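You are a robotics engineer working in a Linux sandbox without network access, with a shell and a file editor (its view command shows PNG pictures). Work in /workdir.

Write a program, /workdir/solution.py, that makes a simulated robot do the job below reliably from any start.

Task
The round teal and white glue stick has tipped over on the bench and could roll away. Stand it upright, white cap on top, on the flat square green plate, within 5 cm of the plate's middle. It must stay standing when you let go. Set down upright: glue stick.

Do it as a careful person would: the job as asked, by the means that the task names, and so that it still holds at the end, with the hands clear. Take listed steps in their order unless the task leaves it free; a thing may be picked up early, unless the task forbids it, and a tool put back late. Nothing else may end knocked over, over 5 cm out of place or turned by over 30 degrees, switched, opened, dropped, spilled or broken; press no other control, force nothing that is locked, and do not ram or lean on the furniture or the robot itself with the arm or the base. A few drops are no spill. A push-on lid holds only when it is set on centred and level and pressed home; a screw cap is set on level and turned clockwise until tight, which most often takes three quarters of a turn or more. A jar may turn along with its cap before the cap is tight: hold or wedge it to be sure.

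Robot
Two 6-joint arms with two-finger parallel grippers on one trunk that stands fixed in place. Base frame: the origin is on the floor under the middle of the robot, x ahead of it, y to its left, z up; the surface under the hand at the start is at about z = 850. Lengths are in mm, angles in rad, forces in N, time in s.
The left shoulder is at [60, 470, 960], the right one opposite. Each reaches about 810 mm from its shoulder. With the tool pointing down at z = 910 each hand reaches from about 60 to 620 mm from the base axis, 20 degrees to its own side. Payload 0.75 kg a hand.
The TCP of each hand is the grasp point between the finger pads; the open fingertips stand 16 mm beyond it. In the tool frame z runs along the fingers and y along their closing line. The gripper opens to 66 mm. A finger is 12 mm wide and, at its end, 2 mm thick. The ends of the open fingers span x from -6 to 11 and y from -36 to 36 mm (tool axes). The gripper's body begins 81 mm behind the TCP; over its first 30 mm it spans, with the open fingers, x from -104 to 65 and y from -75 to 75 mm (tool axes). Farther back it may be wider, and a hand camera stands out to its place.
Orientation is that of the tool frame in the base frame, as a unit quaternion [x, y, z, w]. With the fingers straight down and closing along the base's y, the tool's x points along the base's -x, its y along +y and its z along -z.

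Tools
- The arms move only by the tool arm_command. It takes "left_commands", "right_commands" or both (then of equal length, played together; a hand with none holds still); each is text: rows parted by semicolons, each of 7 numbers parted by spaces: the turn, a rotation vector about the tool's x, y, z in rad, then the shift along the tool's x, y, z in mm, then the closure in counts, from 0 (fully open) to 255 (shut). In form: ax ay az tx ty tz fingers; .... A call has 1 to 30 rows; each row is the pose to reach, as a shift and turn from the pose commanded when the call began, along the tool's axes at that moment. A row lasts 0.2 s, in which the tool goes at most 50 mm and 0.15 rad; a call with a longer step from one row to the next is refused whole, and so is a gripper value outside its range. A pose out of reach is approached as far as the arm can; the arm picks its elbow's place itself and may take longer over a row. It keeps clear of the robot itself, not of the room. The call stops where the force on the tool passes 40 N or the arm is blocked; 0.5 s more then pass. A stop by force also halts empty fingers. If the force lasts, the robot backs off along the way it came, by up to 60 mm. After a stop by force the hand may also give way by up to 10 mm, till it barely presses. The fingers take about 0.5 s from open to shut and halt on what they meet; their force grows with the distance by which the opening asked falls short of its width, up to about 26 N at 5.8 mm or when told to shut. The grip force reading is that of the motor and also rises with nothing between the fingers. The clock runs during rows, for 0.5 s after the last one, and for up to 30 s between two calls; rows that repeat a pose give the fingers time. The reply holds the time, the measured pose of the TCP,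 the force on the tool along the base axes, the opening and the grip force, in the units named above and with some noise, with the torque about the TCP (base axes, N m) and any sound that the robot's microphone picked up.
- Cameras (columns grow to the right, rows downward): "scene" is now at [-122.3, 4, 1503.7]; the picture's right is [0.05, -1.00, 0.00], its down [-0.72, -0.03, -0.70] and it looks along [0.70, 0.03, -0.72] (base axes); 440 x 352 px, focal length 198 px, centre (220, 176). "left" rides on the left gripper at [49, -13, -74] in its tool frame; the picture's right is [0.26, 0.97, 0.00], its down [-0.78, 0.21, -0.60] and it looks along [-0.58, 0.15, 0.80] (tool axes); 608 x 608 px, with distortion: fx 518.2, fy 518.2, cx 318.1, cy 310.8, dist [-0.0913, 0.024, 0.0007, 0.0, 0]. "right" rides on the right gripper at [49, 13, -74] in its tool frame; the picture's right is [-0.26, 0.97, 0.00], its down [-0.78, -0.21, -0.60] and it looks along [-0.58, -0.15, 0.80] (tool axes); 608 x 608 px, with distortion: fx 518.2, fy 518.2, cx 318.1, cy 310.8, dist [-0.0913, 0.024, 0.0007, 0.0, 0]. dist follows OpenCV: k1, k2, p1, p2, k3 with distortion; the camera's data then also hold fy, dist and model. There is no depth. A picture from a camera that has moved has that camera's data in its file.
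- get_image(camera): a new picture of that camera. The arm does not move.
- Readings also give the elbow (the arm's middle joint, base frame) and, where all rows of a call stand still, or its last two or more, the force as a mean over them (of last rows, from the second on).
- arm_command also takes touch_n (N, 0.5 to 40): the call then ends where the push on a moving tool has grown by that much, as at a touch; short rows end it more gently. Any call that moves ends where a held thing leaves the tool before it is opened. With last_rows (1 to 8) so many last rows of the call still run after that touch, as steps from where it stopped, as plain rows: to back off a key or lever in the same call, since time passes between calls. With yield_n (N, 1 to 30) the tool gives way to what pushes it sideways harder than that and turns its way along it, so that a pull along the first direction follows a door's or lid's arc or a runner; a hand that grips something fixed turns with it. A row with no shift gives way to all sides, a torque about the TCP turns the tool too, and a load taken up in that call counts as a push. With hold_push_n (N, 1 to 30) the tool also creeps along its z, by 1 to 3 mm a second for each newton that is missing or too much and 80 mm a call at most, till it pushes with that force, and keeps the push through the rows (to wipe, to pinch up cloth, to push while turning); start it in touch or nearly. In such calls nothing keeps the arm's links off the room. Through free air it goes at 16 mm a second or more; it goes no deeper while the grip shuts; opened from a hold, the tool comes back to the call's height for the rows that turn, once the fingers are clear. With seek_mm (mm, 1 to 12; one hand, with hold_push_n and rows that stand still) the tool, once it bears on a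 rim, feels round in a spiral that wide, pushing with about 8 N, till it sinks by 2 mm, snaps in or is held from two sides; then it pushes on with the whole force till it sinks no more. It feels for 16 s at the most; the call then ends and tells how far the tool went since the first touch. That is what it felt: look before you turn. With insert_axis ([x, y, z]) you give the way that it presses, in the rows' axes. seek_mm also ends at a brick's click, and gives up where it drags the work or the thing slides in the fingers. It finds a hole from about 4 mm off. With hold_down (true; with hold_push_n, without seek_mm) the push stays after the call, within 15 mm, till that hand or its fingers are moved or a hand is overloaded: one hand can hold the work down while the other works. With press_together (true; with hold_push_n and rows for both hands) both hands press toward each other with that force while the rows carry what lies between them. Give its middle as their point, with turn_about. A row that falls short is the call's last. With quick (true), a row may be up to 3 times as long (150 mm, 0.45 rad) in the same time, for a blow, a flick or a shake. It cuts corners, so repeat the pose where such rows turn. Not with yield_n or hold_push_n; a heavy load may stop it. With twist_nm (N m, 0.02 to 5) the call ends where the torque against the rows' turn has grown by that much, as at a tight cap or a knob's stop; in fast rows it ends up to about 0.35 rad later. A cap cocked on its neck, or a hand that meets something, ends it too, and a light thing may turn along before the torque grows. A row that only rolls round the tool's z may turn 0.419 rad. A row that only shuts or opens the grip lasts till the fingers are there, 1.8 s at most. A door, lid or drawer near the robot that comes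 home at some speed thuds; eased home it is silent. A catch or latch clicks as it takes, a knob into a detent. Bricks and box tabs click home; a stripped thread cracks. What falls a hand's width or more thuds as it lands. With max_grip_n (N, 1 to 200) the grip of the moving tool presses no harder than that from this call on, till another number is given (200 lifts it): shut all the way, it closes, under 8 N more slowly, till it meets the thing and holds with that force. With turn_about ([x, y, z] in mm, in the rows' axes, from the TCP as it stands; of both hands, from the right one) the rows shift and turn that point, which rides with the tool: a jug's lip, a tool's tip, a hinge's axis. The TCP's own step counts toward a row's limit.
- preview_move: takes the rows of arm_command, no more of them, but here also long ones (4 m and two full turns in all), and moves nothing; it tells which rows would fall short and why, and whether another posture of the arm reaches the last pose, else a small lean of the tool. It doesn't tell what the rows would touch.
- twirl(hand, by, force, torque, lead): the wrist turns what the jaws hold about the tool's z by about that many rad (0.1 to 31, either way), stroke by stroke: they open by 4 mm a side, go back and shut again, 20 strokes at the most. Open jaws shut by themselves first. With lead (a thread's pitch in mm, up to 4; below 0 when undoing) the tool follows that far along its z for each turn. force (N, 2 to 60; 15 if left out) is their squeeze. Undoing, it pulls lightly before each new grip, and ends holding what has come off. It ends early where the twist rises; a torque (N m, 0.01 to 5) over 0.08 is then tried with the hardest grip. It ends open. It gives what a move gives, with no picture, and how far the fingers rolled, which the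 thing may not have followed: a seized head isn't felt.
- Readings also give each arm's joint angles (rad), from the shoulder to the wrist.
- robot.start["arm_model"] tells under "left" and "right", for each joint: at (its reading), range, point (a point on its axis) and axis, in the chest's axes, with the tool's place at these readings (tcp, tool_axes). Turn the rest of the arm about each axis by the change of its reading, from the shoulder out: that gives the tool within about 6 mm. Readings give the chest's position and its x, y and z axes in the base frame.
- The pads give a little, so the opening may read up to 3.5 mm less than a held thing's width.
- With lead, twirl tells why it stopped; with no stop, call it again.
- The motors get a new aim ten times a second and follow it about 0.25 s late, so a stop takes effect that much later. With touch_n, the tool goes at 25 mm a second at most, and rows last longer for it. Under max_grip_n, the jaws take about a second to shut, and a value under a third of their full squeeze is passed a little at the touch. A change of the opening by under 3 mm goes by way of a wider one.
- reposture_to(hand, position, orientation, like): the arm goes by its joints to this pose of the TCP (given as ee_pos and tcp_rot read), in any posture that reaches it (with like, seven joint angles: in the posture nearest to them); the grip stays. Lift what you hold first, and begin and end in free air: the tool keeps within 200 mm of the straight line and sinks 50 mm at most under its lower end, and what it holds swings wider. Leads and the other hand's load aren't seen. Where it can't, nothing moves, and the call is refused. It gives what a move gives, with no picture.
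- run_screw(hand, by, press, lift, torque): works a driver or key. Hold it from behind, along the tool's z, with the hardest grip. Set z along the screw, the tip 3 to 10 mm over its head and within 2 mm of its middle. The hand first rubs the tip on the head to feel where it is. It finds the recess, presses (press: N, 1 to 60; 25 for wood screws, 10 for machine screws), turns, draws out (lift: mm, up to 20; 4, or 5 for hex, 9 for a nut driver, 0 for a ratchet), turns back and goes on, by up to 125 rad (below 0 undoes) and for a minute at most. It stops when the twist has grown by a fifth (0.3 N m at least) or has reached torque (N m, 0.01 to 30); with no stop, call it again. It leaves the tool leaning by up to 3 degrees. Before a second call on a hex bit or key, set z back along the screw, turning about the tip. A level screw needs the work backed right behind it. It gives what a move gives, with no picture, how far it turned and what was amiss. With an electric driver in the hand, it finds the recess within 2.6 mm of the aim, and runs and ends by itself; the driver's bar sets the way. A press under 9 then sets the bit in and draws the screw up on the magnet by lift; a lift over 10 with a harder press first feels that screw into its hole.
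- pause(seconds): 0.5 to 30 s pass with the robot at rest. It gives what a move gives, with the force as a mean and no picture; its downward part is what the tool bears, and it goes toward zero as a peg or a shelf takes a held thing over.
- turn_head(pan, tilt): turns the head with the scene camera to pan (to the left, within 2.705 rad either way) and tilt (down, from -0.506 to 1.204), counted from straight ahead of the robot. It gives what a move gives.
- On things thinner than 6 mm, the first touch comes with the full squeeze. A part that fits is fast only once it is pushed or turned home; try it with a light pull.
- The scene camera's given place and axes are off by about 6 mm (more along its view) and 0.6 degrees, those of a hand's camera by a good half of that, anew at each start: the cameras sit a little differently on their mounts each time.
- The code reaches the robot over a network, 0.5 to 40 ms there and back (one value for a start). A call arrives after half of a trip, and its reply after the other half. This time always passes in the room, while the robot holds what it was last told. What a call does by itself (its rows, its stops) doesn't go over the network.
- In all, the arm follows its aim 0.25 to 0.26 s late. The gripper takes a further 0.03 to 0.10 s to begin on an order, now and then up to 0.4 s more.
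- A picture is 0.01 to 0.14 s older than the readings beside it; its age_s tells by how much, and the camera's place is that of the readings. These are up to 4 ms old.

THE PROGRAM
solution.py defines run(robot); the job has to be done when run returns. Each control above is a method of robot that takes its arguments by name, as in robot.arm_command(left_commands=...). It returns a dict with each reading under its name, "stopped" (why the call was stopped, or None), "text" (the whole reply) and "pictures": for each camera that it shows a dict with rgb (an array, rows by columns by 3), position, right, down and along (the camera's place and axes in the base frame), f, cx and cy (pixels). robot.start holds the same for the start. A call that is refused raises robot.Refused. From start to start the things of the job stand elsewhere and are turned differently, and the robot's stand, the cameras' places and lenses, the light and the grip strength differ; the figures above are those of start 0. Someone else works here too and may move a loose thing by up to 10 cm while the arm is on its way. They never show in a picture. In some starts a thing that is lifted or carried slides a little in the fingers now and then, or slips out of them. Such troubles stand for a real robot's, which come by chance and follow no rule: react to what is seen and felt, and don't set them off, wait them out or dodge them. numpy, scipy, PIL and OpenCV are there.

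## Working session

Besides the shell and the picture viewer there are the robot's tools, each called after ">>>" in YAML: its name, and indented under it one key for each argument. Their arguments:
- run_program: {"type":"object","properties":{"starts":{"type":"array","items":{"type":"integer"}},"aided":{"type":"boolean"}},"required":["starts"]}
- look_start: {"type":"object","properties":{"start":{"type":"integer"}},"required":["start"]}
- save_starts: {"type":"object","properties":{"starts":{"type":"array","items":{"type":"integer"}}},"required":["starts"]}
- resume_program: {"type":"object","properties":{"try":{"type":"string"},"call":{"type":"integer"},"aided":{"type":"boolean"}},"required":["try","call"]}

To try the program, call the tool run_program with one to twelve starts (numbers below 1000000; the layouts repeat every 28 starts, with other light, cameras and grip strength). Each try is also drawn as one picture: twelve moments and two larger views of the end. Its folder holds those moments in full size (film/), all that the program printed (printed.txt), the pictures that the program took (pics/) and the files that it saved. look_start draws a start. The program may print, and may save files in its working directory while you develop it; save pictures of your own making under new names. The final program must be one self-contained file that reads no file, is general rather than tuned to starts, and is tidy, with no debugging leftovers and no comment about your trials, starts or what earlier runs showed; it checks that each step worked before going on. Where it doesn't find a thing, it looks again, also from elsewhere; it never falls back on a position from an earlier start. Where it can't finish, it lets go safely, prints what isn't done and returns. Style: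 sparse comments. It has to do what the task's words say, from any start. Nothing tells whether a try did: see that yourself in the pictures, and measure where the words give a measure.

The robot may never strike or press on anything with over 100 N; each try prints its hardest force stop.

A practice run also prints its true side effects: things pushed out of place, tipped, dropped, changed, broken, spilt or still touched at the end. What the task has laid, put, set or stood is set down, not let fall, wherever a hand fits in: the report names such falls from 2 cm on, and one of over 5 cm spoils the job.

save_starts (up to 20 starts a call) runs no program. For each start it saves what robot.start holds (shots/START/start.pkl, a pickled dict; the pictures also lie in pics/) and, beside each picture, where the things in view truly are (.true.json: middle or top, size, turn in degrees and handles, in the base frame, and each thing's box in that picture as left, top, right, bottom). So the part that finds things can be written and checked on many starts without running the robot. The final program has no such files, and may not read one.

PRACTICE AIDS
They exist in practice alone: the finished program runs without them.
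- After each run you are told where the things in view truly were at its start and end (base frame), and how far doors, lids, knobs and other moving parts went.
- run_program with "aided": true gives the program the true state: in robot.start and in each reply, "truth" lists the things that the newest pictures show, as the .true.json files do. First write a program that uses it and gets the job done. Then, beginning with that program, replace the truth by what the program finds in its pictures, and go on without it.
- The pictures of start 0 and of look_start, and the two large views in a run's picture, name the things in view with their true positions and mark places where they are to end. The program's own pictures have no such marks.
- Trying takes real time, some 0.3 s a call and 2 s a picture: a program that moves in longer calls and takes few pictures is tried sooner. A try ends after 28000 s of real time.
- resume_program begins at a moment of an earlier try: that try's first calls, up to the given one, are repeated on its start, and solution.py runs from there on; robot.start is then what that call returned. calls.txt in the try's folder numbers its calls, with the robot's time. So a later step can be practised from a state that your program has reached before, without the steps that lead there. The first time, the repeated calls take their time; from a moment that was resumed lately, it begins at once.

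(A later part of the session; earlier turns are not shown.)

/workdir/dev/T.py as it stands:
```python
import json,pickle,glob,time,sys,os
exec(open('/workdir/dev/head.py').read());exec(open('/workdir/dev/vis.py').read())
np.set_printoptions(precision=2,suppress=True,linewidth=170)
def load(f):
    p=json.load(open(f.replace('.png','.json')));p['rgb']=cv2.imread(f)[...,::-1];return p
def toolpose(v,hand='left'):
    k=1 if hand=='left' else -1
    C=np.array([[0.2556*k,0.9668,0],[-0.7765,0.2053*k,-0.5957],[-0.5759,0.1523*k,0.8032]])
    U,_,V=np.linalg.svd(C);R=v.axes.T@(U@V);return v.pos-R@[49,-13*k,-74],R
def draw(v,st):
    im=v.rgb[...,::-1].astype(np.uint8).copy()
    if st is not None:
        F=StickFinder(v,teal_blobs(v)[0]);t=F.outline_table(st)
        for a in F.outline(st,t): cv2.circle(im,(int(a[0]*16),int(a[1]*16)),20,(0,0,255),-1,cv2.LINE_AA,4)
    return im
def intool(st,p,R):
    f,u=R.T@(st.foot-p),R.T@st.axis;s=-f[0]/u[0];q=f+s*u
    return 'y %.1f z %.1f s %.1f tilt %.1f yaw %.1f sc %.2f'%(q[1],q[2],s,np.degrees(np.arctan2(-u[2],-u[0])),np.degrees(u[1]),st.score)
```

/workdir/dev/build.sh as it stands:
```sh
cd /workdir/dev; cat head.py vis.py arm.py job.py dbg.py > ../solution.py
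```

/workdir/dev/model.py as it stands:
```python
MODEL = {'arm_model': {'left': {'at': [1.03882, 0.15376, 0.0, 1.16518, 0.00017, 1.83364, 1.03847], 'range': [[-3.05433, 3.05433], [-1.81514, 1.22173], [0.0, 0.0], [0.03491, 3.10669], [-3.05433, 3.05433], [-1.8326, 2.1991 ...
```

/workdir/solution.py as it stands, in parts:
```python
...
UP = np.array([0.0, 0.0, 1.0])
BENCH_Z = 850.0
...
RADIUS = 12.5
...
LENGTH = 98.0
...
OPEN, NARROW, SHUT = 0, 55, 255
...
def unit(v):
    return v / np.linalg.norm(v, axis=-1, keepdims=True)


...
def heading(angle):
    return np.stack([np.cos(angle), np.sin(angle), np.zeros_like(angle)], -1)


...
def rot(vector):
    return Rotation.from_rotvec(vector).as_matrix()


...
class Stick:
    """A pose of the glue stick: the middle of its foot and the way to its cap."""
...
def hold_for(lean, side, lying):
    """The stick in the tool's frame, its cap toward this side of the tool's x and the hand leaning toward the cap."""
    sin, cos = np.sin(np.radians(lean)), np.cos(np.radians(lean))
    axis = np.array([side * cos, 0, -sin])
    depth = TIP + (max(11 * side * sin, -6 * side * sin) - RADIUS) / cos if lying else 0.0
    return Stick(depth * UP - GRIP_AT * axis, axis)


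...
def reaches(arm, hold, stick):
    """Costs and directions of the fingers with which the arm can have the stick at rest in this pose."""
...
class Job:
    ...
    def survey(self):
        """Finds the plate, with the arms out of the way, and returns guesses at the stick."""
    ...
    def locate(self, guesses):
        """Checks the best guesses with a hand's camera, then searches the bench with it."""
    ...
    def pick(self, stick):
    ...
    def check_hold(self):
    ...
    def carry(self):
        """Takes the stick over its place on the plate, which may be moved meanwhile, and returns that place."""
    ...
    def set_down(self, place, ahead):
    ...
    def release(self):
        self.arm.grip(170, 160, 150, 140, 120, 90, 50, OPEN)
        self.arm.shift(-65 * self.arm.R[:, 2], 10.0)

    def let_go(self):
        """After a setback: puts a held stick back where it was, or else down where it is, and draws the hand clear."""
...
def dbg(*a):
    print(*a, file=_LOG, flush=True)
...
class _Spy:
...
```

```bash
cd /workdir/dev; cat > exp6.py <<'E'

class _R(_Spy):
    @property
    def start(s):
        d = dict(MODEL); d.update(s._r.start); return d
def run(robot):
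    J = Job(_R(robot)); arm = J.arm; arm.closure = SHUT
    arm.aim_p = arm.p - [-3.7, 4.6, -25]; arm.aim_R = rot(-np.radians([1.8, 2.2, 0.1])) @ arm.R
    J.hold = hold_for(25, -1, True); J.plate = np.array([474.5, -123.1, 852]); J.check_hold()
    ax = unit(np.array([-0.49, 0.87, 0.02]))
    J.origin = Stick(np.array([526.3, 215.3, 856.1]) - 46.5 * ax, ax), -UP
    J.first_depth = 9.6
    try:
        place, ahead = J.carry()
        J.set_down(place, ahead); J.release()
    except Setback as e:
        dbg('SETBACK', e); print(e)
        J.let_go()
    J.run()
E
sh build.sh; cat model.py exp6.py >> ../solution.py
```

```text
(no output)
```

>>> resume_program:
  try: "010_start101"
  call: 24

```text
start 101: the program ran to its end; ended at 110 s after 83 calls; force stops 0; side effects: none; picture: runs/019_start101/film.png
truly, at the start (base frame, mm): glue stick middle [524.0, 220.0, 863.0], turned 33.0 degrees; smooth build plate middle [470.0, -126.0, 851.0], turned -88.0 degrees; funnel middle [377.0, 138.0, 912.0], turned -89.0 degrees
truly, at the end (base frame, mm): glue stick middle [480.0, -113.0, 898.0], turned -45.0 degrees; smooth build plate middle [470.0, -126.0, 851.0], turned -88.0 degrees; funnel middle [377.0, 138.0, 912.0], turned -89.0 degrees; resin gear middle [645.0, 470.0, 867.0], turned -90.0 degrees; glue stick cap middle [480.0, -113.0, 936.0], turned -49.0 degrees; resin bracket middle [645.0, 290.0, 870.0], turned -114.0 degrees; steel drip tray middle [685.0, 380.0, 860.0], turned -90.0 degrees
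truly, parts that move: top drawer unit drawer slides from 0 (shut) to 375 (open) mm: 0 at the start, 0 to 0 on the way, 0 at the end; second drawer unit drawer slides from 0 (shut) to 375 (open) mm: 0 at the start, 0 to 0 on the way, 0 at the end; third drawer unit drawer slides from 0 (shut) to 375 (open) mm: 0 at the start, 0 to 0 on the way, 0 at the end
the glue stick slid toward the fingertips
Done: the glue stick stands in the middle of the green plate.
```

```bash
cd /workdir/runs; sed -e 's/ q \[.*\] / /' 019_start101/log.txt | cut -c1-150 | head -40;  grep -E "SEEN|SETB|foot|upri" 019_start101/log.txt | cut -c1-150 | tail -20
```

```text
SEEN held [523.1 218.8 879.8] [-0.51  0.86  0.05] y -2.3 z 8.8 s 50.7 lean 25.0 sc 0.72 true []
PLACE [ 474.5 -123.1  852. ] [0. 0. 1.] [ 0.8 -0.6  0. ] plate [ 474.5 -123.1  852. ] [0. 0. 0.]
   t 29.1 l [528.  210.4 991.7] err [  0.7   1.7 -18.3] [1.8 1.7 0.2] F [ 1.4  0.7 -2.7] w 23.3  []
SEEN held [534.5 205.6 972.4] [-0.38  0.9  -0.19] y -2.6 z 20.9 s 46.0 lean 10.1 sc 0.84 true []
SETBACK the glue stick slid toward the fingertips
   t 30.6 l [521.9 219.2 928.6] err [-0.8  2.7 -3.1] [ 0.8 -0.1 -0.3] F [-17.2   9.2  -2.7] w 23.3  []
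   t 31.6 l [523.4 217.2 919.6] err [-0.1  3.5 -2.3] [ 1.4  0.1 -0.1] F [-8.1  4.5  1.6] w 23.3  []
SEEN held [526.9 216.  899. ] [-0.49  0.87  0.03] y -2.4 z 20.8 s 46.3 lean 9.8 sc 0.84 true []
   t 33.1 l [525.  215.8 903.4] err [2.1 2.6 0.5] [ 1.2 -0.3  0.3] F [ 2.7 -1.2  5.7] w 23.3  []
   t 33.9 l [525.1 215.6 900.7] err [2.2 2.4 0.3] [ 1.2 -0.3  0.3] F [ 3.4 -1.4  5.7] w 23.3  []
   t 34.6 l [525.  215.6 898.1] err [2.1 2.4 0.2] [ 1.3 -0.5  0.2] F [ 1.5 -1.9  6.6] w 23.3  []
   t 35.4 l [524.8 215.7 895.5] err [1.9 2.5 0.1] [ 1.2 -0.3  0.2] F [ 3.4 -0.5  5.2] w 23.3  []
   t 36.1 l [525.  215.7 892.5] err [ 2.1  2.5 -0.4] [ 1.3 -0.4  0.4] F [ 0.8 -0.4  5.8] w 23.3  []
   t 36.8 l [524.2 216.  889.3] err [ 1.3  2.8 -1.1] [ 1.3 -0.4  0.2] F [0.7 0.5 5.5] w 23.3  []
   t 37.6 l [524.8 215.8 887.6] err [ 1.9  2.6 -0.3] [ 1.2 -0.3  0.3] F [ 2.4 -0.3  6.1] w 23.3  []
   t 38.3 l [525.1 215.4 884.4] err [ 2.2  2.2 -1. ] [ 1.2 -0.3  0.2] F [ 3.7 -1.7  5.6] w 23.3  []
   t 39.0 l [524.8 215.6 882.7] err [ 1.9  2.4 -0.2] [ 1.2 -0.3  0.2] F [ 3.3 -1.8  6.2] w 23.3  []
   t 39.8 l [524.9 215.5 879.8] err [ 2.   2.3 -0.6] [ 1.2 -0.3  0.2] F [ 3.7 -1.6  5.4] w 23.3  []
   t 40.5 l [524.6 215.7 877.1] err [ 1.7  2.5 -0.8] [ 1.2 -0.3  0.2] F [ 3.9 -1.   5.2] w 23.3  []
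   t 41.2 l [524.8 215.7 876.5] err [1.9 2.5 1.1] [ 1.2 -0.3  0.2] F [-0.7  2.   8.1] w 23.3  []
   t 42.0 l [525.8 214.9 876. ] err [2.9 1.7 3.1] [ 1.1 -0.8  0.2] F [ 9.7 -4.4 10.9] w 23.3  []
   t 42.7 l [526.1 214.7 875.9] err [3.2 1.5 5.5] [ 1.  -0.8  0.2] F [ 7.6 -3.7 14.6] w 23.3  []
TOUCH 2 4.4 27.5/5.7 24.8/5.7 22.2/6.6 19.6/5.2 16.6/5.8 13.4/5.5 11.7/6.1 8.5/5.6 6.8/6.2 3.9/5.4 1.2/5.2 0.6/8.1 0.1/10.9 0.0/14.6
   t 43.5 l [526.1 214.6 876. ] err [3.2 1.4 1.2] [ 1.  -0.8  0.2] F [-1.  -0.4  7.4] w 23.3  []
foot [553.  172.7 855.3] target [549.1 174.8 855.2]
   t 45.4 l [522.9 215.1 870.7] err [ 0.   1.9 -4.1] [ 0.9 -0.1 -0.3] F [ 6.5 -2.7  4.2] w 65.9  []
   t 47.1 l [515.5 222.3 897.2] err [ -3.5   2.1 -27. ] [ 2.1  2.2 -0.3] F [-0.8  0.  -8.8] w 65.9  []
   t 51.7 l [ 333.6  467.3 1097.4] err [ 3.5 -2.8 -2.7] [0.5 0.5 0. ] F [13.1 -1.4  7.1] w 65.9  []
survey [ 476.8 -111.9  852. ] [(array([534.3, 235.9, 862.5]), array([-0.5,  0.9,  0. ]), np.float64(0.86)), (array([534.2, 235.5, 862.5]), array([-0.5
   t 57.3 l [ 533.   237.6 1034. ] err [-1.3  1.7 -3.5] [ 1.6  0.2 -0.2] F [-17.7   7.3  -5.6] w 65.9  []
SEEN top [533.3 218.9 858.8] [-0.51  0.86  0.01] y 9.8 z 191.8 s -13.7 lean 24.3 sc 0.92 true []
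GRASP left [-0.9  0.  -0.4] [ 0.  0. -1.]
   t 59.7 l [531.6 228.  930.6] err [2.1 2.6 2.1] [ 0.8 -0.5 -0.1] F [ 2.4 -1.1  6.4] w 65.9  []
SEEN hover [529.2 214.1 857.7] [-0.5   0.87  0.04] y 10.6 z 80.4 s 24.7 lean 25.9 sc 0.89 true []
   t 61.8 l [525.  219.8 892.3] err [ 1.6  1.9 -0.1] [ 0.9 -0.6  0.1] F [-1.8  1.3  4. ] w 51.9  []
SEEN by12 [527.8 212.2 857.4] [-0.49  0.87  0.04] y 1.5 z 38.2 s 39.7 lean 25.0 sc 0.83 true []
   t 63.2 l [524.2 218.1 879.1] err [1.7 1.3 0.8] [ 0.9 -0.2 -0.2] F [ 3.  -0.6  4.7] w 51.9  []
   t 63.9 l [524.1 217.8 876.7] err [1.6 1.  0.9] [ 1.  -0.1 -0.2] F [ 3.3 -2.   6. ] w 51.9  []
   t 64.7 l [523.8 218.  874. ] err [1.3 1.2 0.7] [ 0.9 -0.2 -0.2] F [ 2.3 -2.1  5.7] w 51.9  []
   t 65.4 l [523.9 218.2 870.8] err [1.4 1.4 0. ] [ 0.9 -0.2 -0.2] F [ 2.6 -2.3  5.3] w 51.9  []
SEEN held [534.5 205.6 972.4] [-0.38  0.9  -0.19] y -2.6 z 20.9 s 46.0 lean 10.1 sc 0.84 true []
SETBACK the glue stick slid toward the fingertips
SEEN held [526.9 216.  899. ] [-0.49  0.87  0.03] y -2.4 z 20.8 s 46.3 lean 9.8 sc 0.84 true []
foot [553.  172.7 855.3] target [549.1 174.8 855.2]
SEEN top [533.3 218.9 858.8] [-0.51  0.86  0.01] y 9.8 z 191.8 s -13.7 lean 24.3 sc 0.92 true []
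SEEN hover [529.2 214.1 857.7] [-0.5   0.87  0.04] y 10.6 z 80.4 s 24.7 lean 25.9 sc 0.89 true []
SEEN by12 [527.8 212.2 857.4] [-0.49  0.87  0.04] y 1.5 z 38.2 s 39.7 lean 25.0 sc 0.83 true []
SEEN by12 [527.1 210.7 856.1] [-0.48  0.87  0.06] y 0.9 z 9.9 s 50.6 lean 26.6 sc 0.62 true []
SEEN held [525.1 215.  882. ] [-0.53  0.85  0.03] y -2.4 z 7.7 s 51.7 lean 21.9 sc 0.72 true []
SEEN held [533.4 200.3 981.3] [-0.41  0.91  0.03] y -2.5 z 9.3 s 51.4 lean 21.2 sc 0.73 true []
SEEN held [552.7 158.3 993.5] [-0.07  0.98  0.18] y -2.5 z 9.6 s 51.8 lean 21.2 sc 0.76 true []
SEEN held [561.7 105.  993.7] [0.22 0.87 0.43] y -2.6 z 9.8 s 51.4 lean 21.3 sc 0.77 true []
SEEN held [554.4  37.9 991.6] [0.36 0.62 0.7 ] y -2.6 z 9.1 s 51.5 lean 21.4 sc 0.75 true []
SEEN held [529.6 -36.9 995. ] [0.3  0.28 0.91] y -2.4 z 9.1 s 52.0 lean 21.3 sc 0.79 true []
SEEN held [ 483.1 -111.8  994. ] [ 0.04 -0.02  1.  ] y -2.9 z 9.1 s 51.6 lean 21.4 sc 0.78 true []
SEEN held [ 474.8 -121.1  949. ] [-0.01 -0.04  1.  ] y -2.8 z 8.9 s 52.2 lean 21.6 sc 0.81 true []
SEEN held [ 472.4 -124.8  941. ] [ 0.   -0.01  1.  ] y -2.7 z 9.1 s 51.8 lean 21.4 sc 0.79 true []
foot [ 472.8 -124.3  854.9] target [ 472.6 -123.3  852. ]
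SEEN by15 [ 470.4 -127.4  897.7] [-0.05 -0.03  1.  ] y -7.4 z 75.5 s 25.8 lean 24.8 sc 0.86 true []
upright [ 5.5 14.7  0. ] 0.7946759984493255
```

```bash
cd /workdir; ls runs | tail -4; sed -n '/def pick/,/def attempt/p' dev/job.py; cat dev/t7.py; cat dev/exp3.py
```

```text
016_start101
017_start101
018_start101
019_start101
    def pick(self, stick):
        arm, hold, ahead = cheapest(self.grasps(stick))
        dbg('GRASP', arm.hand, hold.axis, ahead)
        self.use(arm)
        stick = (self.reach_across if stick.standing else self.reach_down)(hold, stick, ahead)
        stick = self.see_by_hand(stick, 12)
        along, aside, beyond = hold_measures(stick.held_by(arm.p, arm.R))
        if abs(along - GRIP_AT) > 14 or abs(aside) > 16 or beyond > 24:
            raise Setback("the glue stick is not between the fingers")
        self.hold, self.origin = stick.held_by(arm.p, arm.R), (stick, ahead)
        self.first_depth = beyond
        self.left_standing = False
        arm.grip(100, 125, 150, 175, SHUT)
        self.carry_along(spaced(line((arm.aim_p, arm.aim_R), (arm.aim_p + 50 * UP, arm.aim_R)), 15.0))
        return stick

    def check_hold(self):
        arm = self.arm
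        if not arm.holding:
            raise Setback("the glue stick is not in the fingers")
        stick = find_stick_by_hand(arm.look(), arm.R, self.hold.carried(arm.p, arm.R))
        dbg_seen('held', arm, stick)
        if stick is not None:
            self.hold = stick.held_by(arm.p, arm.R)

    def carry_along(self, rows):
        """Plays the rows in short legs, looking at the hold after each. False if it changed, so that they no longer fit."""
        planned = self.hold
        for first in range(0, len(rows), 4):
            self.arm.play(rows[first:first + 4])
            self.check_hold()
            stick, source = self.hold.carried(self.arm.p, self.arm.R), self.origin[0]
            loose = hold_measures(self.hold)[2] > self.first_depth + 7
            if loose and not source.standing and apart(stick.middle, source.middle) < 60:
                raise Setback("the glue stick slid toward the fingertips")
            if self.hold.axis @ planned.axis < 0.99 or np.linalg.norm(self.hold.middle - planned.middle) > 15:
                return False
        return True

    def carry(self):
        """Takes the stick over its place on the plate, which may be moved meanwhile, and returns that place."""
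        for _ in range(6):
            place = cheapest(self.places(self.arm, self.hold))
            dbg('PLACE', place[0].foot, place[0].axis, place[1], 'plate', self.plate, self.head_error)
            if not self.carry_along(self.arm.route(*tool_pose(self.hold, *place, 60))):
                continue
            plate = find_plate(self.scene())
            if plate is not None and apart(plate, self.plate) > 12:
                self.plate = plate
            elif self.arm.strain(tool_pose(self.hold, *place)) < np.inf:
                return place
        raise Setback("no place on the plate suits the hold")

    def set_down(self, place, ahead):
        arm = self.arm
        arm.settle_on(*tool_pose(self.hold, place, ahead, 42))
        self.check_hold()
        arm.settle_on(*tool_pose(self.hold, place, ahead, 24))
        height = tool_pose(self.hold, place, ahead)[0][2]
        arm.touch_down(height - 30)
        dbg('foot', self.hold.carried(arm.p, arm.R).foot, 'target', place.foot)
        if not arm.holding or arm.p[2] > height + 23:
            raise Setback("the glue stick did not get down to the surface")

    def release(self):
        self.arm.grip(170, 160, 150, 140, 120, 90, 50, OPEN)
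        self.arm.shift(-65 * self.arm.R[:, 2], 10.0)

    def let_go(self):
        """After a setback: puts a held stick back where it was, or else down where it is, and draws the hand clear."""
        arm = self.arm
        if arm.holding:
            try:
                low = apart(self.origin[0].middle, arm.p) < 40
                arm.travel(*tool_pose(self.hold, *self.origin, 55), BENCH_Z if low else CLUTTER_Z + 20)
                self.set_down(*self.origin)
            except self.troubles:
                with suppress(*self.troubles):
                    arm.touch_down(BENCH_Z - 5)
        with suppress(*self.troubles):
            arm.grip(*(closure for closure in (165, 150, 135, 100, 50) if closure < arm.closure), OPEN)
            arm.shift(-50 * arm.R[:, 2], 10.0)

    def attempt(self):
from T import *
exec(open('arm.py').read());exec(open('job.py').read())
dbg=dbg_move=dbg_seen=lambda *a:None
class Fake:
    Refused=KeyError
    def __init__(s,i): s.start=pickle.load(open(f'../shots/{i}/start.pkl','rb'))
def things(i): return {o['name']:np.array(o['centre']) for o in json.load(open(f'../shots/{i}/pics/000_scene.true.json'))['things']}
def poses_of(arm,f):
    out=[];arm.play=lambda poses,c=None:(out.extend(poses),setattr(arm,'aim_p',poses[-1][0]),setattr(arm,'aim_R',poses[-1][1]));f();return out
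if __name__=='__main__':
  for i in range(0,28,2):
    J=Job(Fake(i));T=things(i);J.plate=T['smooth build plate']+[0,0,1];ax=heading(np.radians(123.));st=Stick(T['glue stick']-46.5*ax,ax)
    t=time.time();a,p,R=cheapest(o for arm in J.arms for o in viewpoints(arm,st.middle,ax,175));t1=time.time()-t
    arm,hold,ahead=cheapest(J.grasps(st));t2=time.time()-t
    pl=cheapest(J.places(arm,hold));arm.aim_p,arm.aim_R=tool_pose(hold,st,ahead,50)
    ps=poses_of(arm,lambda:arm.travel(*tool_pose(hold,*pl,60)))
    print(i,a.hand,(p-st.middle).round(),R[:,2],'|',arm.hand,hold.axis,'short',round(apart(pl[0].foot,J.plate)),len(ps),'zmax',round(max(p[2] for p,R in ps)),'minslack %.2f'%min(arm.slack(*x) for x in ps),'%.1f %.1f'%(t1,t2))
  print(arm.links,[round(p[2]) for p,R in ps],[round(hold.carried(p,R).foot[2]) for p,R in ps])

_carry = Job.carry
def _dropping(self):
    if getattr(self, 'dropped', False):
        return _carry(self)
    self.dropped = True
    arm = self.arm
    height = {474: 40, 424: 70, 524: 130}[min((474, 424, 524), key=lambda x: abs(x - arm.p[0]))]
    arm.straight(np.r_[arm.aim_p[:2], BENCH_Z + 17 + height + 20], arm.aim_R)
    self.check_hold()
    arm.grip(OPEN, OPEN, OPEN)
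    raise Setback('test drop from %d' % height)
Job.carry = _dropping
```

View /workdir/runs/019_start101/film.png

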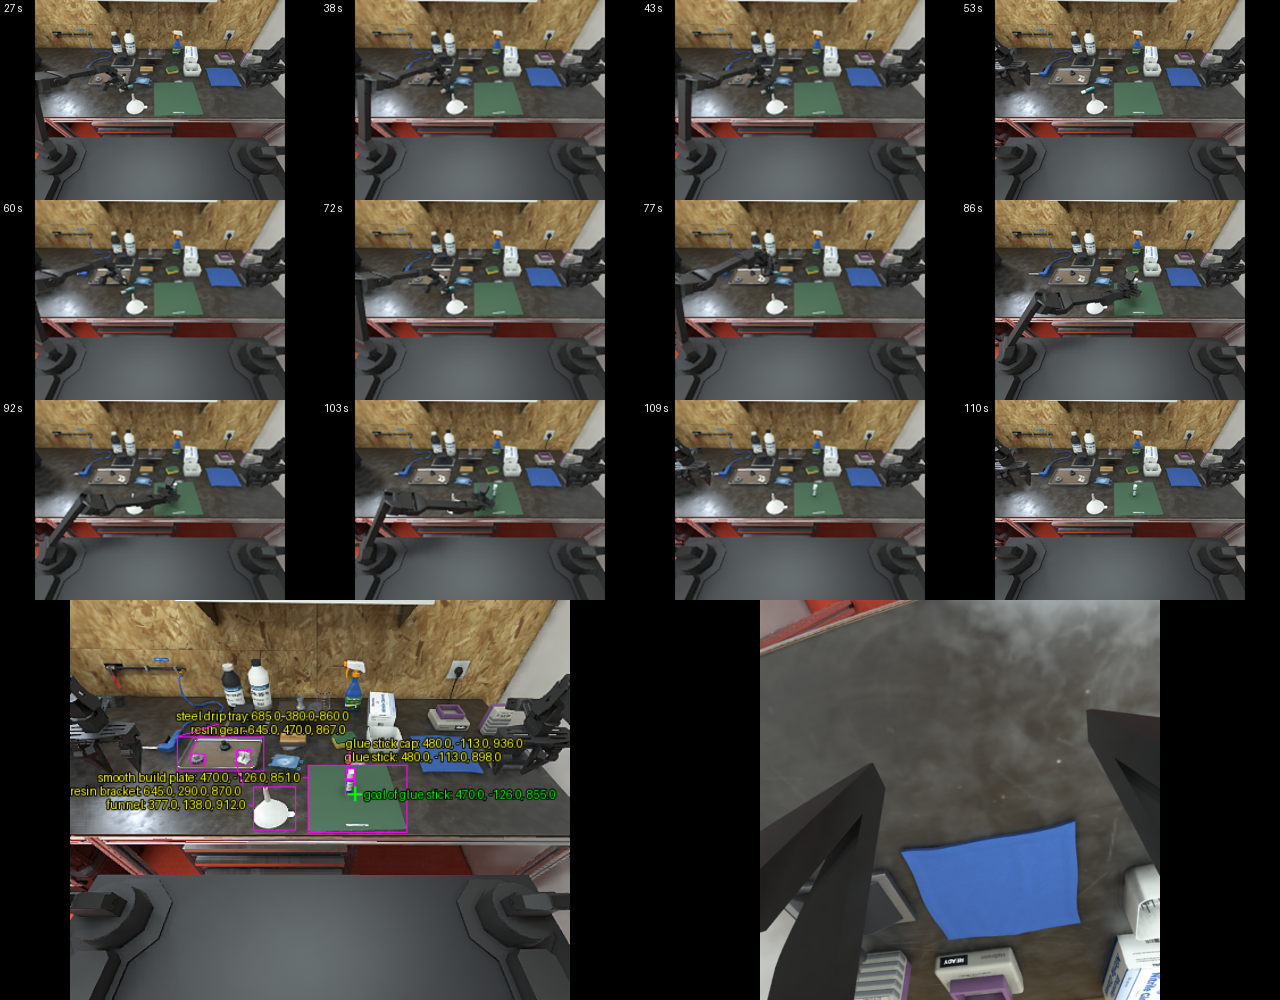

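```bash
cd /workdir/dev; ls ../shots | tr '\n' ' '; cat > mkexp7.py <<'E'
import pickle,sys
cases = eval(sys.argv[1])
keys = {tuple(round(v) for v in pickle.load(open(f'../shots/{i}/start.pkl','rb'))['left_ee_pos']): c for i, c in cases.items()}
print('CASES =', repr(keys))
print('''
def run(robot):
    p0 = np.array(robot.start['left_ee_pos'])
    case = CASES[min(CASES, key=lambda k: np.linalg.norm(p0 - k))]
    print(case)
    J = Job(_Spy(robot))
    if case[0] == 'sweep':
        global spot_sticks
        real = spot_sticks
        spot_sticks = lambda view: real(view) if J.left_standing else []
    elif case[0] == 'noplate':
        global find_plate
        real = find_plate
        find_plate = lambda view: real(view) if view.f[0] > 300 or J.left_standing else None
    else:
        def places(arm, hold):
            base = J.origin[0].middle * [1, 1, 0] + BENCH_Z * UP if case[0] == 'here' else J.plate
            spot = base + [case[1], case[2], 0]
            if case[0] == 'stand':
                st = Stick(spot, UP)
            else:
                ax = heading(np.radians(float(case[3]))); st = Stick(spot + RADIUS * UP - ax * LENGTH / 2, ax)
            for cost, ahead in reaches(arm, hold, st):
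                yield cost, st, ahead
        J.pick(J.locate(J.survey()))
        J.places = places
        try:
            J.set_down(*J.carry()); J.release()
        except Setback as e:
            print('setup failed', e); J.let_go()
        del J.places
        dbg('=== SETUP DONE')
    J.run()
''')
E
sh build.sh; python mkexp7.py "{0:('stand',-60,-90),2:('stand',40,80),4:('lie',0,0,0),6:('lie',0,-20,-90),8:('lie',30,0,60),10:('here',0,0,-40),12:('sweep',),14:('noplate',)}" >> ../solution.py; tail -40 ../solution.py | head -5
```

```text
0 1 10 11 12 13 14 15 16 17 18 19 2 20 21 22 23 24 25 26 27 3 4 5 6 7 8 9     def get_image(s, **k):
        r = s._r.get_image(**k); _LAST.update(r); return r
_run = run
def run(robot):
    _run(_Spy(robot))
```

>>> run_program:
  starts: [0,2,4,6,8,10,12,14]
  aided: true

```text
start 0: the program ran to its end; ended at 138 s after 123 calls; force stops 0; side effects: none; picture: runs/020_start0/film.png
truly, at the start (base frame, mm): glue stick middle [474.0, 320.0, 863.0], turned 33.0 degrees; smooth build plate middle [435.0, -125.0, 851.0], turned -97.0 degrees; funnel middle [327.0, 238.0, 912.0], turned -89.0 degrees; glue stick cap middle [454.0, 351.0, 863.0], turned 33.0 degrees; cured resin cover middle [580.0, 220.0, 858.0], turned -101.0 degrees
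truly, at the end (base frame, mm): glue stick middle [441.0, -130.0, 898.0], turned -78.0 degrees; smooth build plate middle [435.0, -125.0, 851.0], turned -97.0 degrees; funnel middle [327.0, 238.0, 912.0], turned -89.0 degrees; resin bracket middle [595.0, 390.0, 870.0], turned -114.0 degrees; resin gear middle [595.0, 570.0, 867.0], turned -90.0 degrees; steel drip tray middle [635.0, 480.0, 860.0], turned -90.0 degrees; glue stick cap middle [441.0, -130.0, 935.0], turned -78.0 degrees; microfibre cloth middle [652.0, -432.0, 853.0], its own corners [[532.0, -309.0, 853.0], [527.0, -543.0, 854.0], [764.0, -550.0, 853.0], [769.0, -316.0, 853.0]], 100% lying open; worn build platform middle [620.0, -680.0, 895.0], turned -90.0 degrees; resin knob middle [675.0, 480.0, 871.0], turned -78.0 degrees; cured resin cover middle [580.0, 220.0, 858.0], turned -101.0 degrees
truly, parts that move: top drawer unit drawer slides from 0 (shut) to 375 (open) mm: 0 at the start, 0 to 0 on the way, 0 at the end; second drawer unit drawer slides from 0 (shut) to 375 (open) mm: 0 at the start, 0 to 0 on the way, 0 at the end
('stand', -60, -90)
Done: the glue stick stands in the middle of the green plate.

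start 2: the program ran to its end; ended at 138 s after 112 calls; force stops 0; side effects: none; picture: runs/020_start2/film.png
truly, at the start (base frame, mm): glue stick middle [474.0, 220.0, 863.0], turned 33.0 degrees; smooth build plate middle [411.0, -223.0, 851.0], turned 90.0 degrees; funnel middle [327.0, 138.0, 912.0], turned -89.0 degrees; glue stick cap middle [454.0, 251.0, 863.0], turned 33.0 degrees; cured resin cover middle [580.0, 120.0, 858.0], turned -101.0 degrees; resin bracket middle [595.0, 290.0, 870.0], turned -114.0 degrees
truly, at the end (base frame, mm): glue stick middle [414.0, -224.0, 898.0], turned -58.0 degrees; smooth build plate middle [411.0, -223.0, 851.0], turned 90.0 degrees; glue stick cap middle [414.0, -224.0, 935.0], turned -58.0 degrees; resin gear middle [595.0, 470.0, 867.0], turned -90.0 degrees; funnel middle [327.0, 138.0, 912.0], turned -89.0 degrees; steel drip tray middle [635.0, 380.0, 860.0], turned -90.0 degrees; resin bracket middle [595.0, 290.0, 870.0], turned -114.0 degrees; microfibre cloth middle [652.0, -532.0, 853.0], its own corners [[532.0, -409.0, 853.0], [527.0, -643.0, 854.0], [764.0, -650.0, 853.0], [769.0, -416.0, 853.0]], 100% lying open; resin knob middle [675.0, 380.0, 871.0], turned -78.0 degrees
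truly, parts that move: top drawer unit drawer slides from 0 (shut) to 375 (open) mm: 0 at the start, 0 to 0 on the way, 0 at the end; second drawer unit drawer slides from 0 (shut) to 375 (open) mm: 0 at the start, 0 to 0 on the way, 0 at the end
('stand', 40, 80)
Done: the glue stick stands in the middle of the green plate.

start 4: the program ran to its end; ended at 236 s after 217 calls; force stops 0; side effects: glue/cap came off; picture: runs/020_start4/film.png
truly, at the start (base frame, mm): glue stick middle [474.0, 270.0, 863.0], turned 33.0 degrees; smooth build plate middle [442.0, -91.0, 851.0], turned 94.0 degrees; funnel middle [327.0, 188.0, 912.0], turned -89.0 degrees; glue stick cap middle [454.0, 301.0, 863.0], turned 33.0 degrees; cured resin cover middle [580.0, 170.0, 858.0], turned -101.0 degrees; resin bracket middle [595.0, 340.0, 870.0], turned -114.0 degrees
truly, at the end (base frame, mm): glue stick middle [390.0, -18.0, 865.0], turned -179.0 degrees; smooth build plate middle [432.0, -87.0, 851.0], turned 95.0 degrees; funnel middle [327.0, 188.0, 912.0], turned -89.0 degrees; cured resin cover middle [580.0, 170.0, 858.0], turned -101.0 degrees; glue stick cap middle [450.0, 316.0, 867.0], turned -83.0 degrees; sponge middle [720.0, -70.0, 866.0]; top drawer unit drawer middle [437.0, 230.0, 650.0], slid to 0.0 (shut 0.0, open 375.0); resin bracket middle [595.0, 340.0, 870.0], turned -114.0 degrees; scrap tub middle [700.0, -230.0, 880.0], turned -90.0 degrees; sanding block middle [720.0, 150.0, 865.0], turned -90.0 degrees; resin gear middle [595.0, 520.0, 867.0], turned -90.0 degrees; steel drip tray middle [635.0, 430.0, 860.0], turned -90.0 degrees; resin knob middle [675.0, 430.0, 871.0], turned -78.0 degrees
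truly, parts that move: top drawer unit drawer slides from 0 (shut) to 375 (open) mm: 0 at the start, 0 to 0 on the way, 0 at the end; second drawer unit drawer slides from 0 (shut) to 375 (open) mm: 0 at the start, 0 to 0 on the way, 0 at the end
('lie', 0, 0, 0)
setup failed the place is out of reach
Setback: the hand did not come to rest over the glue stick
Setback: the glue stick is not under the hand
Setback: the glue stick is not under the hand
Setback: the glue stick is not under the hand
Setback: the glue stick is not under the hand
Setback: the glue stick is not under the hand
Setback: the glue stick is not under the hand
Not done: the glue stick was not seen standing in the middle of the green plate.

start 6: the program ran to its end; ended at 359 s after 351 calls; force stops 0; side effects: none; picture: runs/020_start6/film.png
truly, at the start (base frame, mm): glue stick middle [445.0, 250.0, 863.0], turned -154.0 degrees; smooth build plate middle [363.0, -157.0, 851.0], turned 178.0 degrees; funnel middle [327.0, 188.0, 912.0], turned -89.0 degrees; glue stick cap middle [430.0, 283.0, 863.0], turned -154.0 degrees; cured resin cover middle [580.0, 170.0, 858.0], turned -101.0 degrees
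truly, at the end (base frame, mm): glue stick middle [366.0, -157.0, 898.0], turned 81.0 degrees; smooth build plate middle [363.0, -157.0, 851.0], turned 178.0 degrees; funnel middle [327.0, 188.0, 912.0], turned -89.0 degrees; glue stick cap middle [366.0, -157.0, 935.0], turned 81.0 degrees; resin gear middle [595.0, 520.0, 867.0], turned -90.0 degrees; resin bracket middle [595.0, 340.0, 870.0], turned -114.0 degrees; steel drip tray middle [635.0, 430.0, 860.0], turned -90.0 degrees; microfibre cloth middle [652.0, -482.0, 853.0], its own corners [[532.0, -359.0, 853.0], [527.0, -593.0, 854.0], [764.0, -600.0, 853.0], [769.0, -366.0, 853.0]], 100% lying open; resin knob middle [675.0, 430.0, 871.0], turned -78.0 degrees; worn build platform middle [620.0, -730.0, 895.0], turned -90.0 degrees
truly, parts that move: top drawer unit drawer slides from 0 (shut) to 375 (open) mm: 0 at the start, 0 to 0 on the way, 0 at the end; second drawer unit drawer slides from 0 (shut) to 375 (open) mm: 0 at the start, 0 to 0 on the way, 0 at the end
('lie', 0, -20, -90)
setup failed the place is out of reach
Setback: the glue stick slid toward the fingertips
Setback: the glue stick slid toward the fingertips
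Setback: the glue stick slid toward the fingertips
Setback: the glue stick slid toward the fingertips
Setback: the glue stick slid toward the fingertips
Done: the glue stick stands in the middle of the green plate.

start 8: the program ran to its end; ended at 111 s after 113 calls; force stops 0; side effects: none; picture: runs/020_start8/film.png
truly, at the start (base frame, mm): glue stick middle [474.0, 270.0, 863.0], turned 33.0 degrees; smooth build plate middle [439.0, -184.0, 851.0], turned 5.0 degrees; funnel middle [327.0, 188.0, 912.0], turned -89.0 degrees; resin gear middle [595.0, 520.0, 867.0], turned -90.0 degrees; blow gun trigger middle [701.0, 684.0, 862.0], turned to -0.0 degrees (shut 0.0, open 12.0); blow gun middle [720.0, 705.0, 863.0], turned -90.0 degrees
truly, at the end (base frame, mm): glue stick middle [439.0, -184.0, 898.0], turned -61.0 degrees; smooth build plate middle [439.0, -184.0, 851.0], turned 5.0 degrees; funnel middle [327.0, 188.0, 912.0], turned -89.0 degrees; glue stick cap middle [439.0, -184.0, 935.0], turned -61.0 degrees; resin gear middle [595.0, 520.0, 867.0], turned -90.0 degrees; resin bracket middle [595.0, 340.0, 870.0], turned -114.0 degrees; steel drip tray middle [635.0, 430.0, 860.0], turned -90.0 degrees; microfibre cloth middle [652.0, -482.0, 853.0], its own corners [[532.0, -359.0, 853.0], [527.0, -593.0, 854.0], [764.0, -600.0, 853.0], [769.0, -366.0, 853.0]], 100% lying open; resin knob middle [675.0, 430.0, 871.0], turned -78.0 degrees; worn build platform middle [620.0, -730.0, 895.0], turned -90.0 degrees
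truly, parts that move: blow gun trigger turns from 0 (shut) to 12 (open) degrees: -0 at the start, -0 to -0 on the way, -0 at the end; top drawer unit drawer slides from 0 (shut) to 375 (open) mm: 0 at the start, 0 to 0 on the way, 0 at the end; second drawer unit drawer slides from 0 (shut) to 375 (open) mm: 0 at the start, 0 to 0 on the way, 0 at the end
('lie', 30, 0, 60)
setup failed the place is out of reach
Done: the glue stick stands in the middle of the green plate.

start 10: the program ran to its end; ended at 337 s after 249 calls; force stops 1, the hardest at 40 N; side effects: glue/cap came off; picture: runs/020_start10/film.png
truly, at the start (base frame, mm): glue stick middle [474.0, 220.0, 863.0], turned 33.0 degrees; smooth build plate middle [448.0, -139.0, 851.0], turned 2.0 degrees; funnel middle [327.0, 138.0, 912.0], turned -89.0 degrees; glue stick cap middle [454.0, 251.0, 863.0], turned 33.0 degrees; cured resin cover middle [580.0, 120.0, 858.0], turned -101.0 degrees; resin bracket middle [595.0, 290.0, 870.0], turned -114.0 degrees
truly, at the end (base frame, mm): glue stick middle [447.0, 154.0, 863.0], turned 48.0 degrees; smooth build plate middle [448.0, -139.0, 851.0], turned 2.0 degrees; microfibre cloth middle [652.0, -532.0, 853.0], its own corners [[532.0, -409.0, 853.0], [527.0, -643.0, 854.0], [764.0, -650.0, 853.0], [769.0, -416.0, 853.0]], 100% lying open
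truly, parts that move: top drawer unit drawer slides from 0 (shut) to 375 (open) mm: 0 at the start, 0 to 0 on the way, 0 at the end; second drawer unit drawer slides from 0 (shut) to 375 (open) mm: 0 at the start, 0 to 0 on the way, 0 at the end; blow gun trigger turns from 0 (shut) to 12 (open) degrees: -0 at the start, -0 to -0 on the way, -0 at the end
('here', 0, 0, -40)
Setback: the left arm was stopped (stopped in row 9 (left hand): the force on the tool passed its limit at 40 N (the readings are from after the stop); the commanded pose is now the measured one)
Setback: the glue stick is not under the hand
Setback: the glue stick is not under the hand
Setback: the glue stick is not in sight
Setback: the glue stick is not in sight
Setback: the glue stick is not in sight
Setback: the glue stick is not in sight
Setback: the glue stick is not in sight
Not done: the glue stick was not seen standing in the middle of the green plate.

start 12: the program ran to its end; ended at 77 s after 71 calls; force stops 0; side effects: none; picture: runs/020_start12/film.png
truly, at the start (base frame, mm): glue stick middle [424.0, 270.0, 863.0], turned 33.0 degrees; smooth build plate middle [350.0, -153.0, 851.0], turned -1.0 degrees; funnel middle [277.0, 188.0, 912.0], turned -89.0 degrees; glue stick cap middle [404.0, 301.0, 863.0], turned 33.0 degrees; cured resin cover middle [530.0, 170.0, 858.0], turned -101.0 degrees; resin bracket middle [545.0, 340.0, 870.0], turned -114.0 degrees
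truly, at the end (base frame, mm): glue stick middle [348.0, -169.0, 898.0], turned -81.0 degrees; smooth build plate middle [350.0, -153.0, 851.0], turned -1.0 degrees; resin gear middle [545.0, 520.0, 867.0], turned -90.0 degrees; resin bracket middle [545.0, 340.0, 870.0], turned -114.0 degrees; glue stick cap middle [348.0, -169.0, 935.0], turned -81.0 degrees; steel drip tray middle [585.0, 430.0, 860.0], turned -90.0 degrees; funnel middle [277.0, 188.0, 912.0], turned -89.0 degrees; microfibre cloth middle [602.0, -482.0, 853.0], its own corners [[482.0, -359.0, 853.0], [477.0, -593.0, 854.0], [714.0, -600.0, 853.0], [719.0, -366.0, 853.0]], 100% lying open; resin knob middle [625.0, 430.0, 871.0], turned -78.0 degrees; worn build platform middle [570.0, -730.0, 895.0], turned -90.0 degrees; blow gun middle [670.0, 705.0, 863.0], turned -90.0 degrees; cured resin cover middle [530.0, 170.0, 858.0], turned -101.0 degrees
truly, parts that move: blow gun trigger turns from 0 (shut) to 12 (open) degrees: -0 at the start, -0 to -0 on the way, -0 at the end; top drawer unit drawer slides from 0 (shut) to 375 (open) mm: 0 at the start, 0 to 0 on the way, 0 at the end
('sweep',)
Done: the glue stick stands in the middle of the green plate.

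start 14: the program ran to its end; ended at 74 s after 70 calls; force stops 0; side effects: none; picture: runs/020_start14/film.png
truly, at the start (base frame, mm): glue stick middle [424.0, 270.0, 863.0], turned 33.0 degrees; smooth build plate middle [388.0, -151.0, 851.0], turned -98.0 degrees; funnel middle [277.0, 188.0, 912.0], turned -89.0 degrees; glue stick cap middle [404.0, 301.0, 863.0], turned 33.0 degrees; cured resin cover middle [530.0, 170.0, 858.0], turned -101.0 degrees; resin bracket middle [545.0, 340.0, 870.0], turned -114.0 degrees; sanding block middle [670.0, 150.0, 865.0], turned -90.0 degrees
truly, at the end (base frame, mm): glue stick middle [357.0, -166.0, 898.0], turned -56.0 degrees; smooth build plate middle [388.0, -151.0, 851.0], turned -98.0 degrees; resin gear middle [545.0, 520.0, 867.0], turned -90.0 degrees; resin bracket middle [545.0, 340.0, 870.0], turned -114.0 degrees; glue stick cap middle [357.0, -166.0, 935.0], turned -56.0 degrees; steel drip tray middle [585.0, 430.0, 860.0], turned -90.0 degrees; funnel middle [277.0, 188.0, 912.0], turned -89.0 degrees; microfibre cloth middle [602.0, -482.0, 853.0], its own corners [[482.0, -359.0, 853.0], [477.0, -593.0, 854.0], [714.0, -600.0, 853.0], [719.0, -366.0, 853.0]], 100% lying open; resin knob middle [625.0, 430.0, 871.0], turned -78.0 degrees; worn build platform middle [570.0, -730.0, 895.0], turned -90.0 degrees; cured resin cover middle [530.0, 170.0, 858.0], turned -101.0 degrees; blow gun middle [670.0, 705.0, 863.0], turned -90.0 degrees
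truly, parts that move: top drawer unit drawer slides from 0 (shut) to 375 (open) mm: 0 at the start, 0 to 0 on the way, 0 at the end
('noplate',)
Done: the glue stick stands in the middle of the green plate.
```

```bash
cd /workdir/runs; sed -e 's/ q \[.*\] / /' 020_start4/log.txt | cut -c1-220 | awk 'NR>14' | head -64
```

```text
   t 20.5 l [475.9 280.1 865.4] err [ 2.4 -1.5  8.3] [-0.7 -0.5 -0. ] F [3.  1.5 9.5] w 52.0  []
   t 21.2 l [476.2 280.2 865.4] err [ 2.7 -1.4 10.8] [-0.9 -0.7 -0.3] F [ 1.5  3.1 14.9] w 52.7  []
TOUCH 2 4.2 11.2/6.8 8.0/6.7 6.1/6.1 3.7/6.3 0.8/6.7 0.0/9.5 0.0/14.9
   t 21.9 l [476.1 280.3 865.3] err [ 2.6 -1.3  6.5] [-0.9 -0.5  0.2] F [-3.9  4.2  9.4] w 52.4  []
   t 22.6 l [475.9 280.2 865.3] err [ 2.4 -1.4  5.5] [-0.9 -0.4  0.3] F [-2.6  2.4  4.6] w 52.3  []
SEEN by12 [480.5 273.9 856.2] [-0.52  0.85  0.02] y -0.6 z 9.9 s 50.2 lean 24.8 sc 0.77 true [[474.0, 270.0, 863.0], [454.0, 301.0, 863.0], 90]
   t 25.0 l [474.3 278.4 865.1] err [ 0.8 -3.2  5.3] [-0.9 -0.3 -0.1] F [-1.9 -0.1  6.5] w 23.6  []
   t 26.3 l [467.7 281.1 894.2] err [ -5.8  -0.5 -15.6] [-0.   1.9 -0.2] F [-2.1  0.  -9.8] w 23.6  []
SEEN held [475.9 278.5 885. ] [-0.51  0.86  0.04] y -5.9 z 9.6 s 49.4 lean 24.4 sc 0.66 true [[470.0, 274.0, 891.0], [451.0, 305.0, 892.0], 89]
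   t 27.5 l [467.1 278.7 904.8] err [ -4.8   2.1 -15.3] [ 0.4  2.  -0.3] F [ -1.2   1.  -10.6] w 23.6  []
   t 28.2 l [471.8 275.8 908.1] err [ -4.9   1.4 -14.3] [ 0.2  2.4 -0.2] F [ 4.1 -0.8 -6.6] w 23.6  []
SEEN held [480.6 273.4 898.8] [-0.52  0.85  0.02] y -6.4 z 10.0 s 49.2 lean 24.4 sc 0.72 true [[475.0, 269.0, 906.0], [455.0, 300.0, 905.0], 90]
   t 29.7 l [476.7 274.7 905.3] err [ 0.2 -0.2  1.5] [-0.2  0.2  0.1] F [ 6.6 -1.3  3.9] w 23.6  []
   t 30.4 l [476.9 274.4 904.9] err [ 0.4 -0.5  3.6] [-0.4 -0.  -0.1] F [ 5.8 -1.3  4.2] w 23.6  []
   t 31.1 l [477.3 274.2 904.6] err [ 0.8 -0.7  5.8] [-0.4 -0.2 -0.1] F [ 3.3 -1.1  7. ] w 23.6  []
   t 31.9 l [477.  274.3 902.1] err [ 0.5 -0.6  5.8] [-0.5 -0.3  0.1] F [ 3.4 -1.3  6.8] w 23.6  []
   t 32.8 l [477.  273.8 899. ] err [ 0.5 -1.1  5.2] [-0.6 -0.2  0. ] F [ 4.  -0.6  5.8] w 23.6  []
   t 33.5 l [477.6 273.1 897.6] err [ 1.1 -1.8  6.3] [-0.8 -0.3  0.1] F [ 3.3 -0.9  6.8] w 23.6  []
   t 34.2 l [477.5 273.3 895.2] err [ 1.  -1.6  6.4] [-0.7 -0.4  0.2] F [2.2 0.1 6.5] w 23.6  []
   t 34.9 l [477.7 273.1 892.4] err [ 1.2 -1.8  6.1] [-0.8 -0.4  0. ] F [ 4.  -0.9  5.9] w 23.6  []
   t 35.6 l [477.7 273.  889.8] err [ 1.2 -1.9  6. ] [-0.8 -0.3  0.1] F [ 4.3 -1.3  7.2] w 23.6  []
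   t 36.4 l [477.7 273.  887.3] err [ 1.2 -1.9  6. ] [-0.8 -0.3  0.1] F [ 3.6 -0.1  7.3] w 23.6  []
   t 37.1 l [477.3 273.1 884.7] err [ 0.8 -1.8  5.9] [-0.7 -0.4  0.3] F [ 4.7 -0.5  5.7] w 23.6  []
   t 37.8 l [476.8 273.2 882.6] err [ 0.3 -1.7  6.3] [-0.8 -0.3  0.1] F [ 4.6 -1.4  5.7] w 23.6  []
   t 38.5 l [476.8 273.2 879. ] err [ 0.3 -1.7  5.2] [-0.6 -0.3  0.1] F [ 1.3 -0.2  5.5] w 23.6  []
   t 39.2 l [477.2 273.1 877.1] err [ 0.7 -1.8  5.8] [-0.8 -0.4  0. ] F [3.7 0.3 5.3] w 23.6  []
   t 39.9 l [476.7 273.1 873.5] err [ 0.2 -1.8  4.7] [-0.7 -0.3  0. ] F [1.1 0.1 5.6] w 23.6  []
   t 40.7 l [477.4 272.9 872.1] err [ 0.9 -2.   5.8] [-0.8 -0.3  0.1] F [ 4.3 -0.1  6.5] w 23.6  []
   t 41.4 l [477.6 272.8 869.3] err [ 1.1 -2.1  5.5] [-0.7 -0.2  0.1] F [1.3 0.2 5.7] w 23.6  []
   t 42.1 l [477.7 272.7 867.1] err [ 1.2 -2.2  5.8] [-0.8 -0.4  0. ] F [ 3.  -1.8  6.6] w 23.6  []
   t 42.8 l [478.1 272.5 865.6] err [ 1.6 -2.4  6.8] [-0.9 -0.6  0. ] F [ 4.1 -0.7  8.1] w 23.6  []
   t 43.5 l [478.4 272.3 865.2] err [ 1.9 -2.6  8.9] [-0.9 -0.7  0. ] F [ 1.7  0.  11.3] w 23.6  []
   t 44.2 l [478.9 272.1 865.1] err [ 2.4 -2.8 11.3] [-1.1 -1.  -0. ] F [ 3.4  0.7 15.7] w 23.6  []
TOUCH 2 4.5 40.2/3.9 39.8/4.2 39.5/7.0 37.0/6.8 33.9/5.8 32.5/6.8 30.1/6.5 27.3/5.9 24.7/7.2 22.2/7.3 19.6/5.7 17.5/5.7 13.9/5.5 12.0/5.3 8.4/5.6 7.0/6.5 4.2/5.7 2.0/6.6 0.5/8.1 0.1/11.3 0.0/15.7
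   t 45.0 l [478.8 272.1 865. ] err [ 2.3 -2.8  6.7] [-1.2 -0.9  0.2] F [-1.9  1.4  8.9] w 23.6  []
foot [512.8 230.1 858. ] target [504.7 234.3 855.5]
   t 47.3 l [480.3 273.7 866.2] err [ 3.8 -1.2  7.9] [-1.3 -0.9  0.5] F [-0.8  1.2  0.2] w 66.0  []
   t 49.0 l [462.3 290.1 893.6] err [-1.  -2.9 -9.4] [-0.4  1.  -0.3] F [15.3 -5.4 -4.4] w 66.0  []
=== SETUP DONE
   t 54.0 l [ 332.4  471.5 1094.4] err [ 2.5  1.3 -5.4] [-0.9  0.6  0.3] F [14.  -1.6  6.1] w 66.0  []
survey [452.  -94.7 852. ] [(array([486.5, 265.7, 862.5]), array([-0.5,  0.9,  0. ]), np.float64(0.91)), (array([487. , 264.2, 862.5]), array([-0.6,  0.8,  0. ]), np.float64(0.91))]
   t 59.3 l [ 482.1  268.2 1036.9] err [-4.4  2.5 -0.6] [-0.3  0.6 -0.3] F [-15.4   5.4  -4.6] w 66.0  []
SEEN top [485.  270.5 855.5] [-0.53  0.85  0.01] y -9.2 z 200.8 s -38.8 lean 25.4 sc 0.96 true [[482.0, 266.0, 863.0], [461.0, 296.0, 863.0], 90]
GRASP left [-0.9  0.  -0.4] [ 0.  0. -1.]
   t 61.8 l [479.9 275.3 933. ] err [-1.1 -1.6  7.9] [-0.7 -0.5 -0.2] F [ 3.1 -1.2  6.3] w 66.0  []
SEEN hover [486.5 270.2 855.4] [-0.53  0.85  0.02] y -2.9 z 86.5 s 17.3 lean 26.5 sc 0.94 true [[482.0, 266.0, 863.0], [461.0, 296.0, 863.0], 90]
   t 64.0 l [483.  277.  889.5] err [-0.6 -1.1  5.3] [-0.9 -0.4  0.2] F [ 2.3 -0.3  7.5] w 52.0  []
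SEEN by12 [487.1 270.1 855.8] [-0.53  0.85  0.02] y 0.2 z 37.0 s 39.5 lean 25.1 sc 0.75 true [[482.0, 266.0, 863.0], [461.0, 296.0, 863.0], 90]
   t 65.6 l [483.5 275.2 875.3] err [-0.2 -2.4  4.1] [-0.7 -0.5  0. ] F [-1.4  0.7  4.3] w 52.0  []
   t 66.3 l [483.  275.4 873.6] err [-0.7 -2.2  4.9] [-0.6 -0.3  0.1] F [ 1.9 -0.1  5.1] w 52.0  []
   t 67.0 l [482.9 275.3 869.9] err [-0.8 -2.3  3.7] [-0.5  0.1  0.1] F [-0.7  0.2  6.1] w 52.0  []
   t 67.7 l [483.6 275.1 868.5] err [-0.1 -2.5  4.8] [-0.6 -0.1  0. ] F [ 3.9 -2.2  5.8] w 52.0  []
   t 68.4 l [483.8 275.  866.2] err [ 0.1 -2.6  5. ] [-0.5 -0.2  0. ] F [ 3.3 -1.1  6.8] w 52.0  []
   t 69.2 l [484.1 274.9 865.4] err [ 0.4 -2.7  6.7] [-0.7 -0.2 -0. ] F [ 1.5 -0.5  9.8] w 52.0  []
   t 69.9 l [484.5 275.  865.3] err [ 0.8 -2.6  9.1] [-0.8 -0.4 -0. ] F [ 3.7  1.6 16. ] w 52.8  []
TOUCH 2 4.1 10.0/4.3 8.3/5.1 4.6/6.1 3.2/5.8 0.9/6.8 0.1/9.8 0.0/16.0
   t 70.6 l [484.4 275.  865.2] err [ 0.7 -2.6  4.9] [-0.8 -0.3  0.1] F [ 2.1 -0.4  8.9] w 52.7  []
   t 71.3 l [484.2 275.1 865.2] err [ 0.5 -2.5  3.9] [-1.  -0.2  0.3] F [0.  1.5 5.7] w 52.4  []
SEEN by12 [487.8 269.9 856.4] [-0.53  0.85  0.02] y -0.3 z 9.6 s 49.0 lean 24.7 sc 0.76 true [[482.0, 266.0, 863.0], [461.0, 296.0, 863.0], 90]
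   t 74.0 l [482.7 273.6 865.1] err [-1.  -4.   3.8] [-1.  -0.1 -0.1] F [ 0.4 -1.5  5.7] w 23.9  []
   t 75.3 l [476.9 276.9 893.5] err [ -6.8  -0.7 -17.8] [-0.1  2.2 -0.3] F [-2.7 -0.1 -9.2] w 23.9  []
SEEN held [485.1 274.9 883.9] [-0.53  0.85  0.  ] y -6.2 z 10.2 s 48.7 lean 21.7 sc 0.47 true [[479.0, 271.0, 891.0], [450.0, 316.0, 867.0], 89]
PLACE [452.  -91.6 852. ] [0. 0. 1.] [ 0.8 -0.6  0. ] plate [452.  -94.7 852. ] [-0.   3.1 -0. ]
   t 77.2 l [487.8 272.9 995.3] err [ -3.7   2.5 -14.7] [-0.4  2.2  0.5] F [-4.5  1.7 -7.1] w 23.9  []
```

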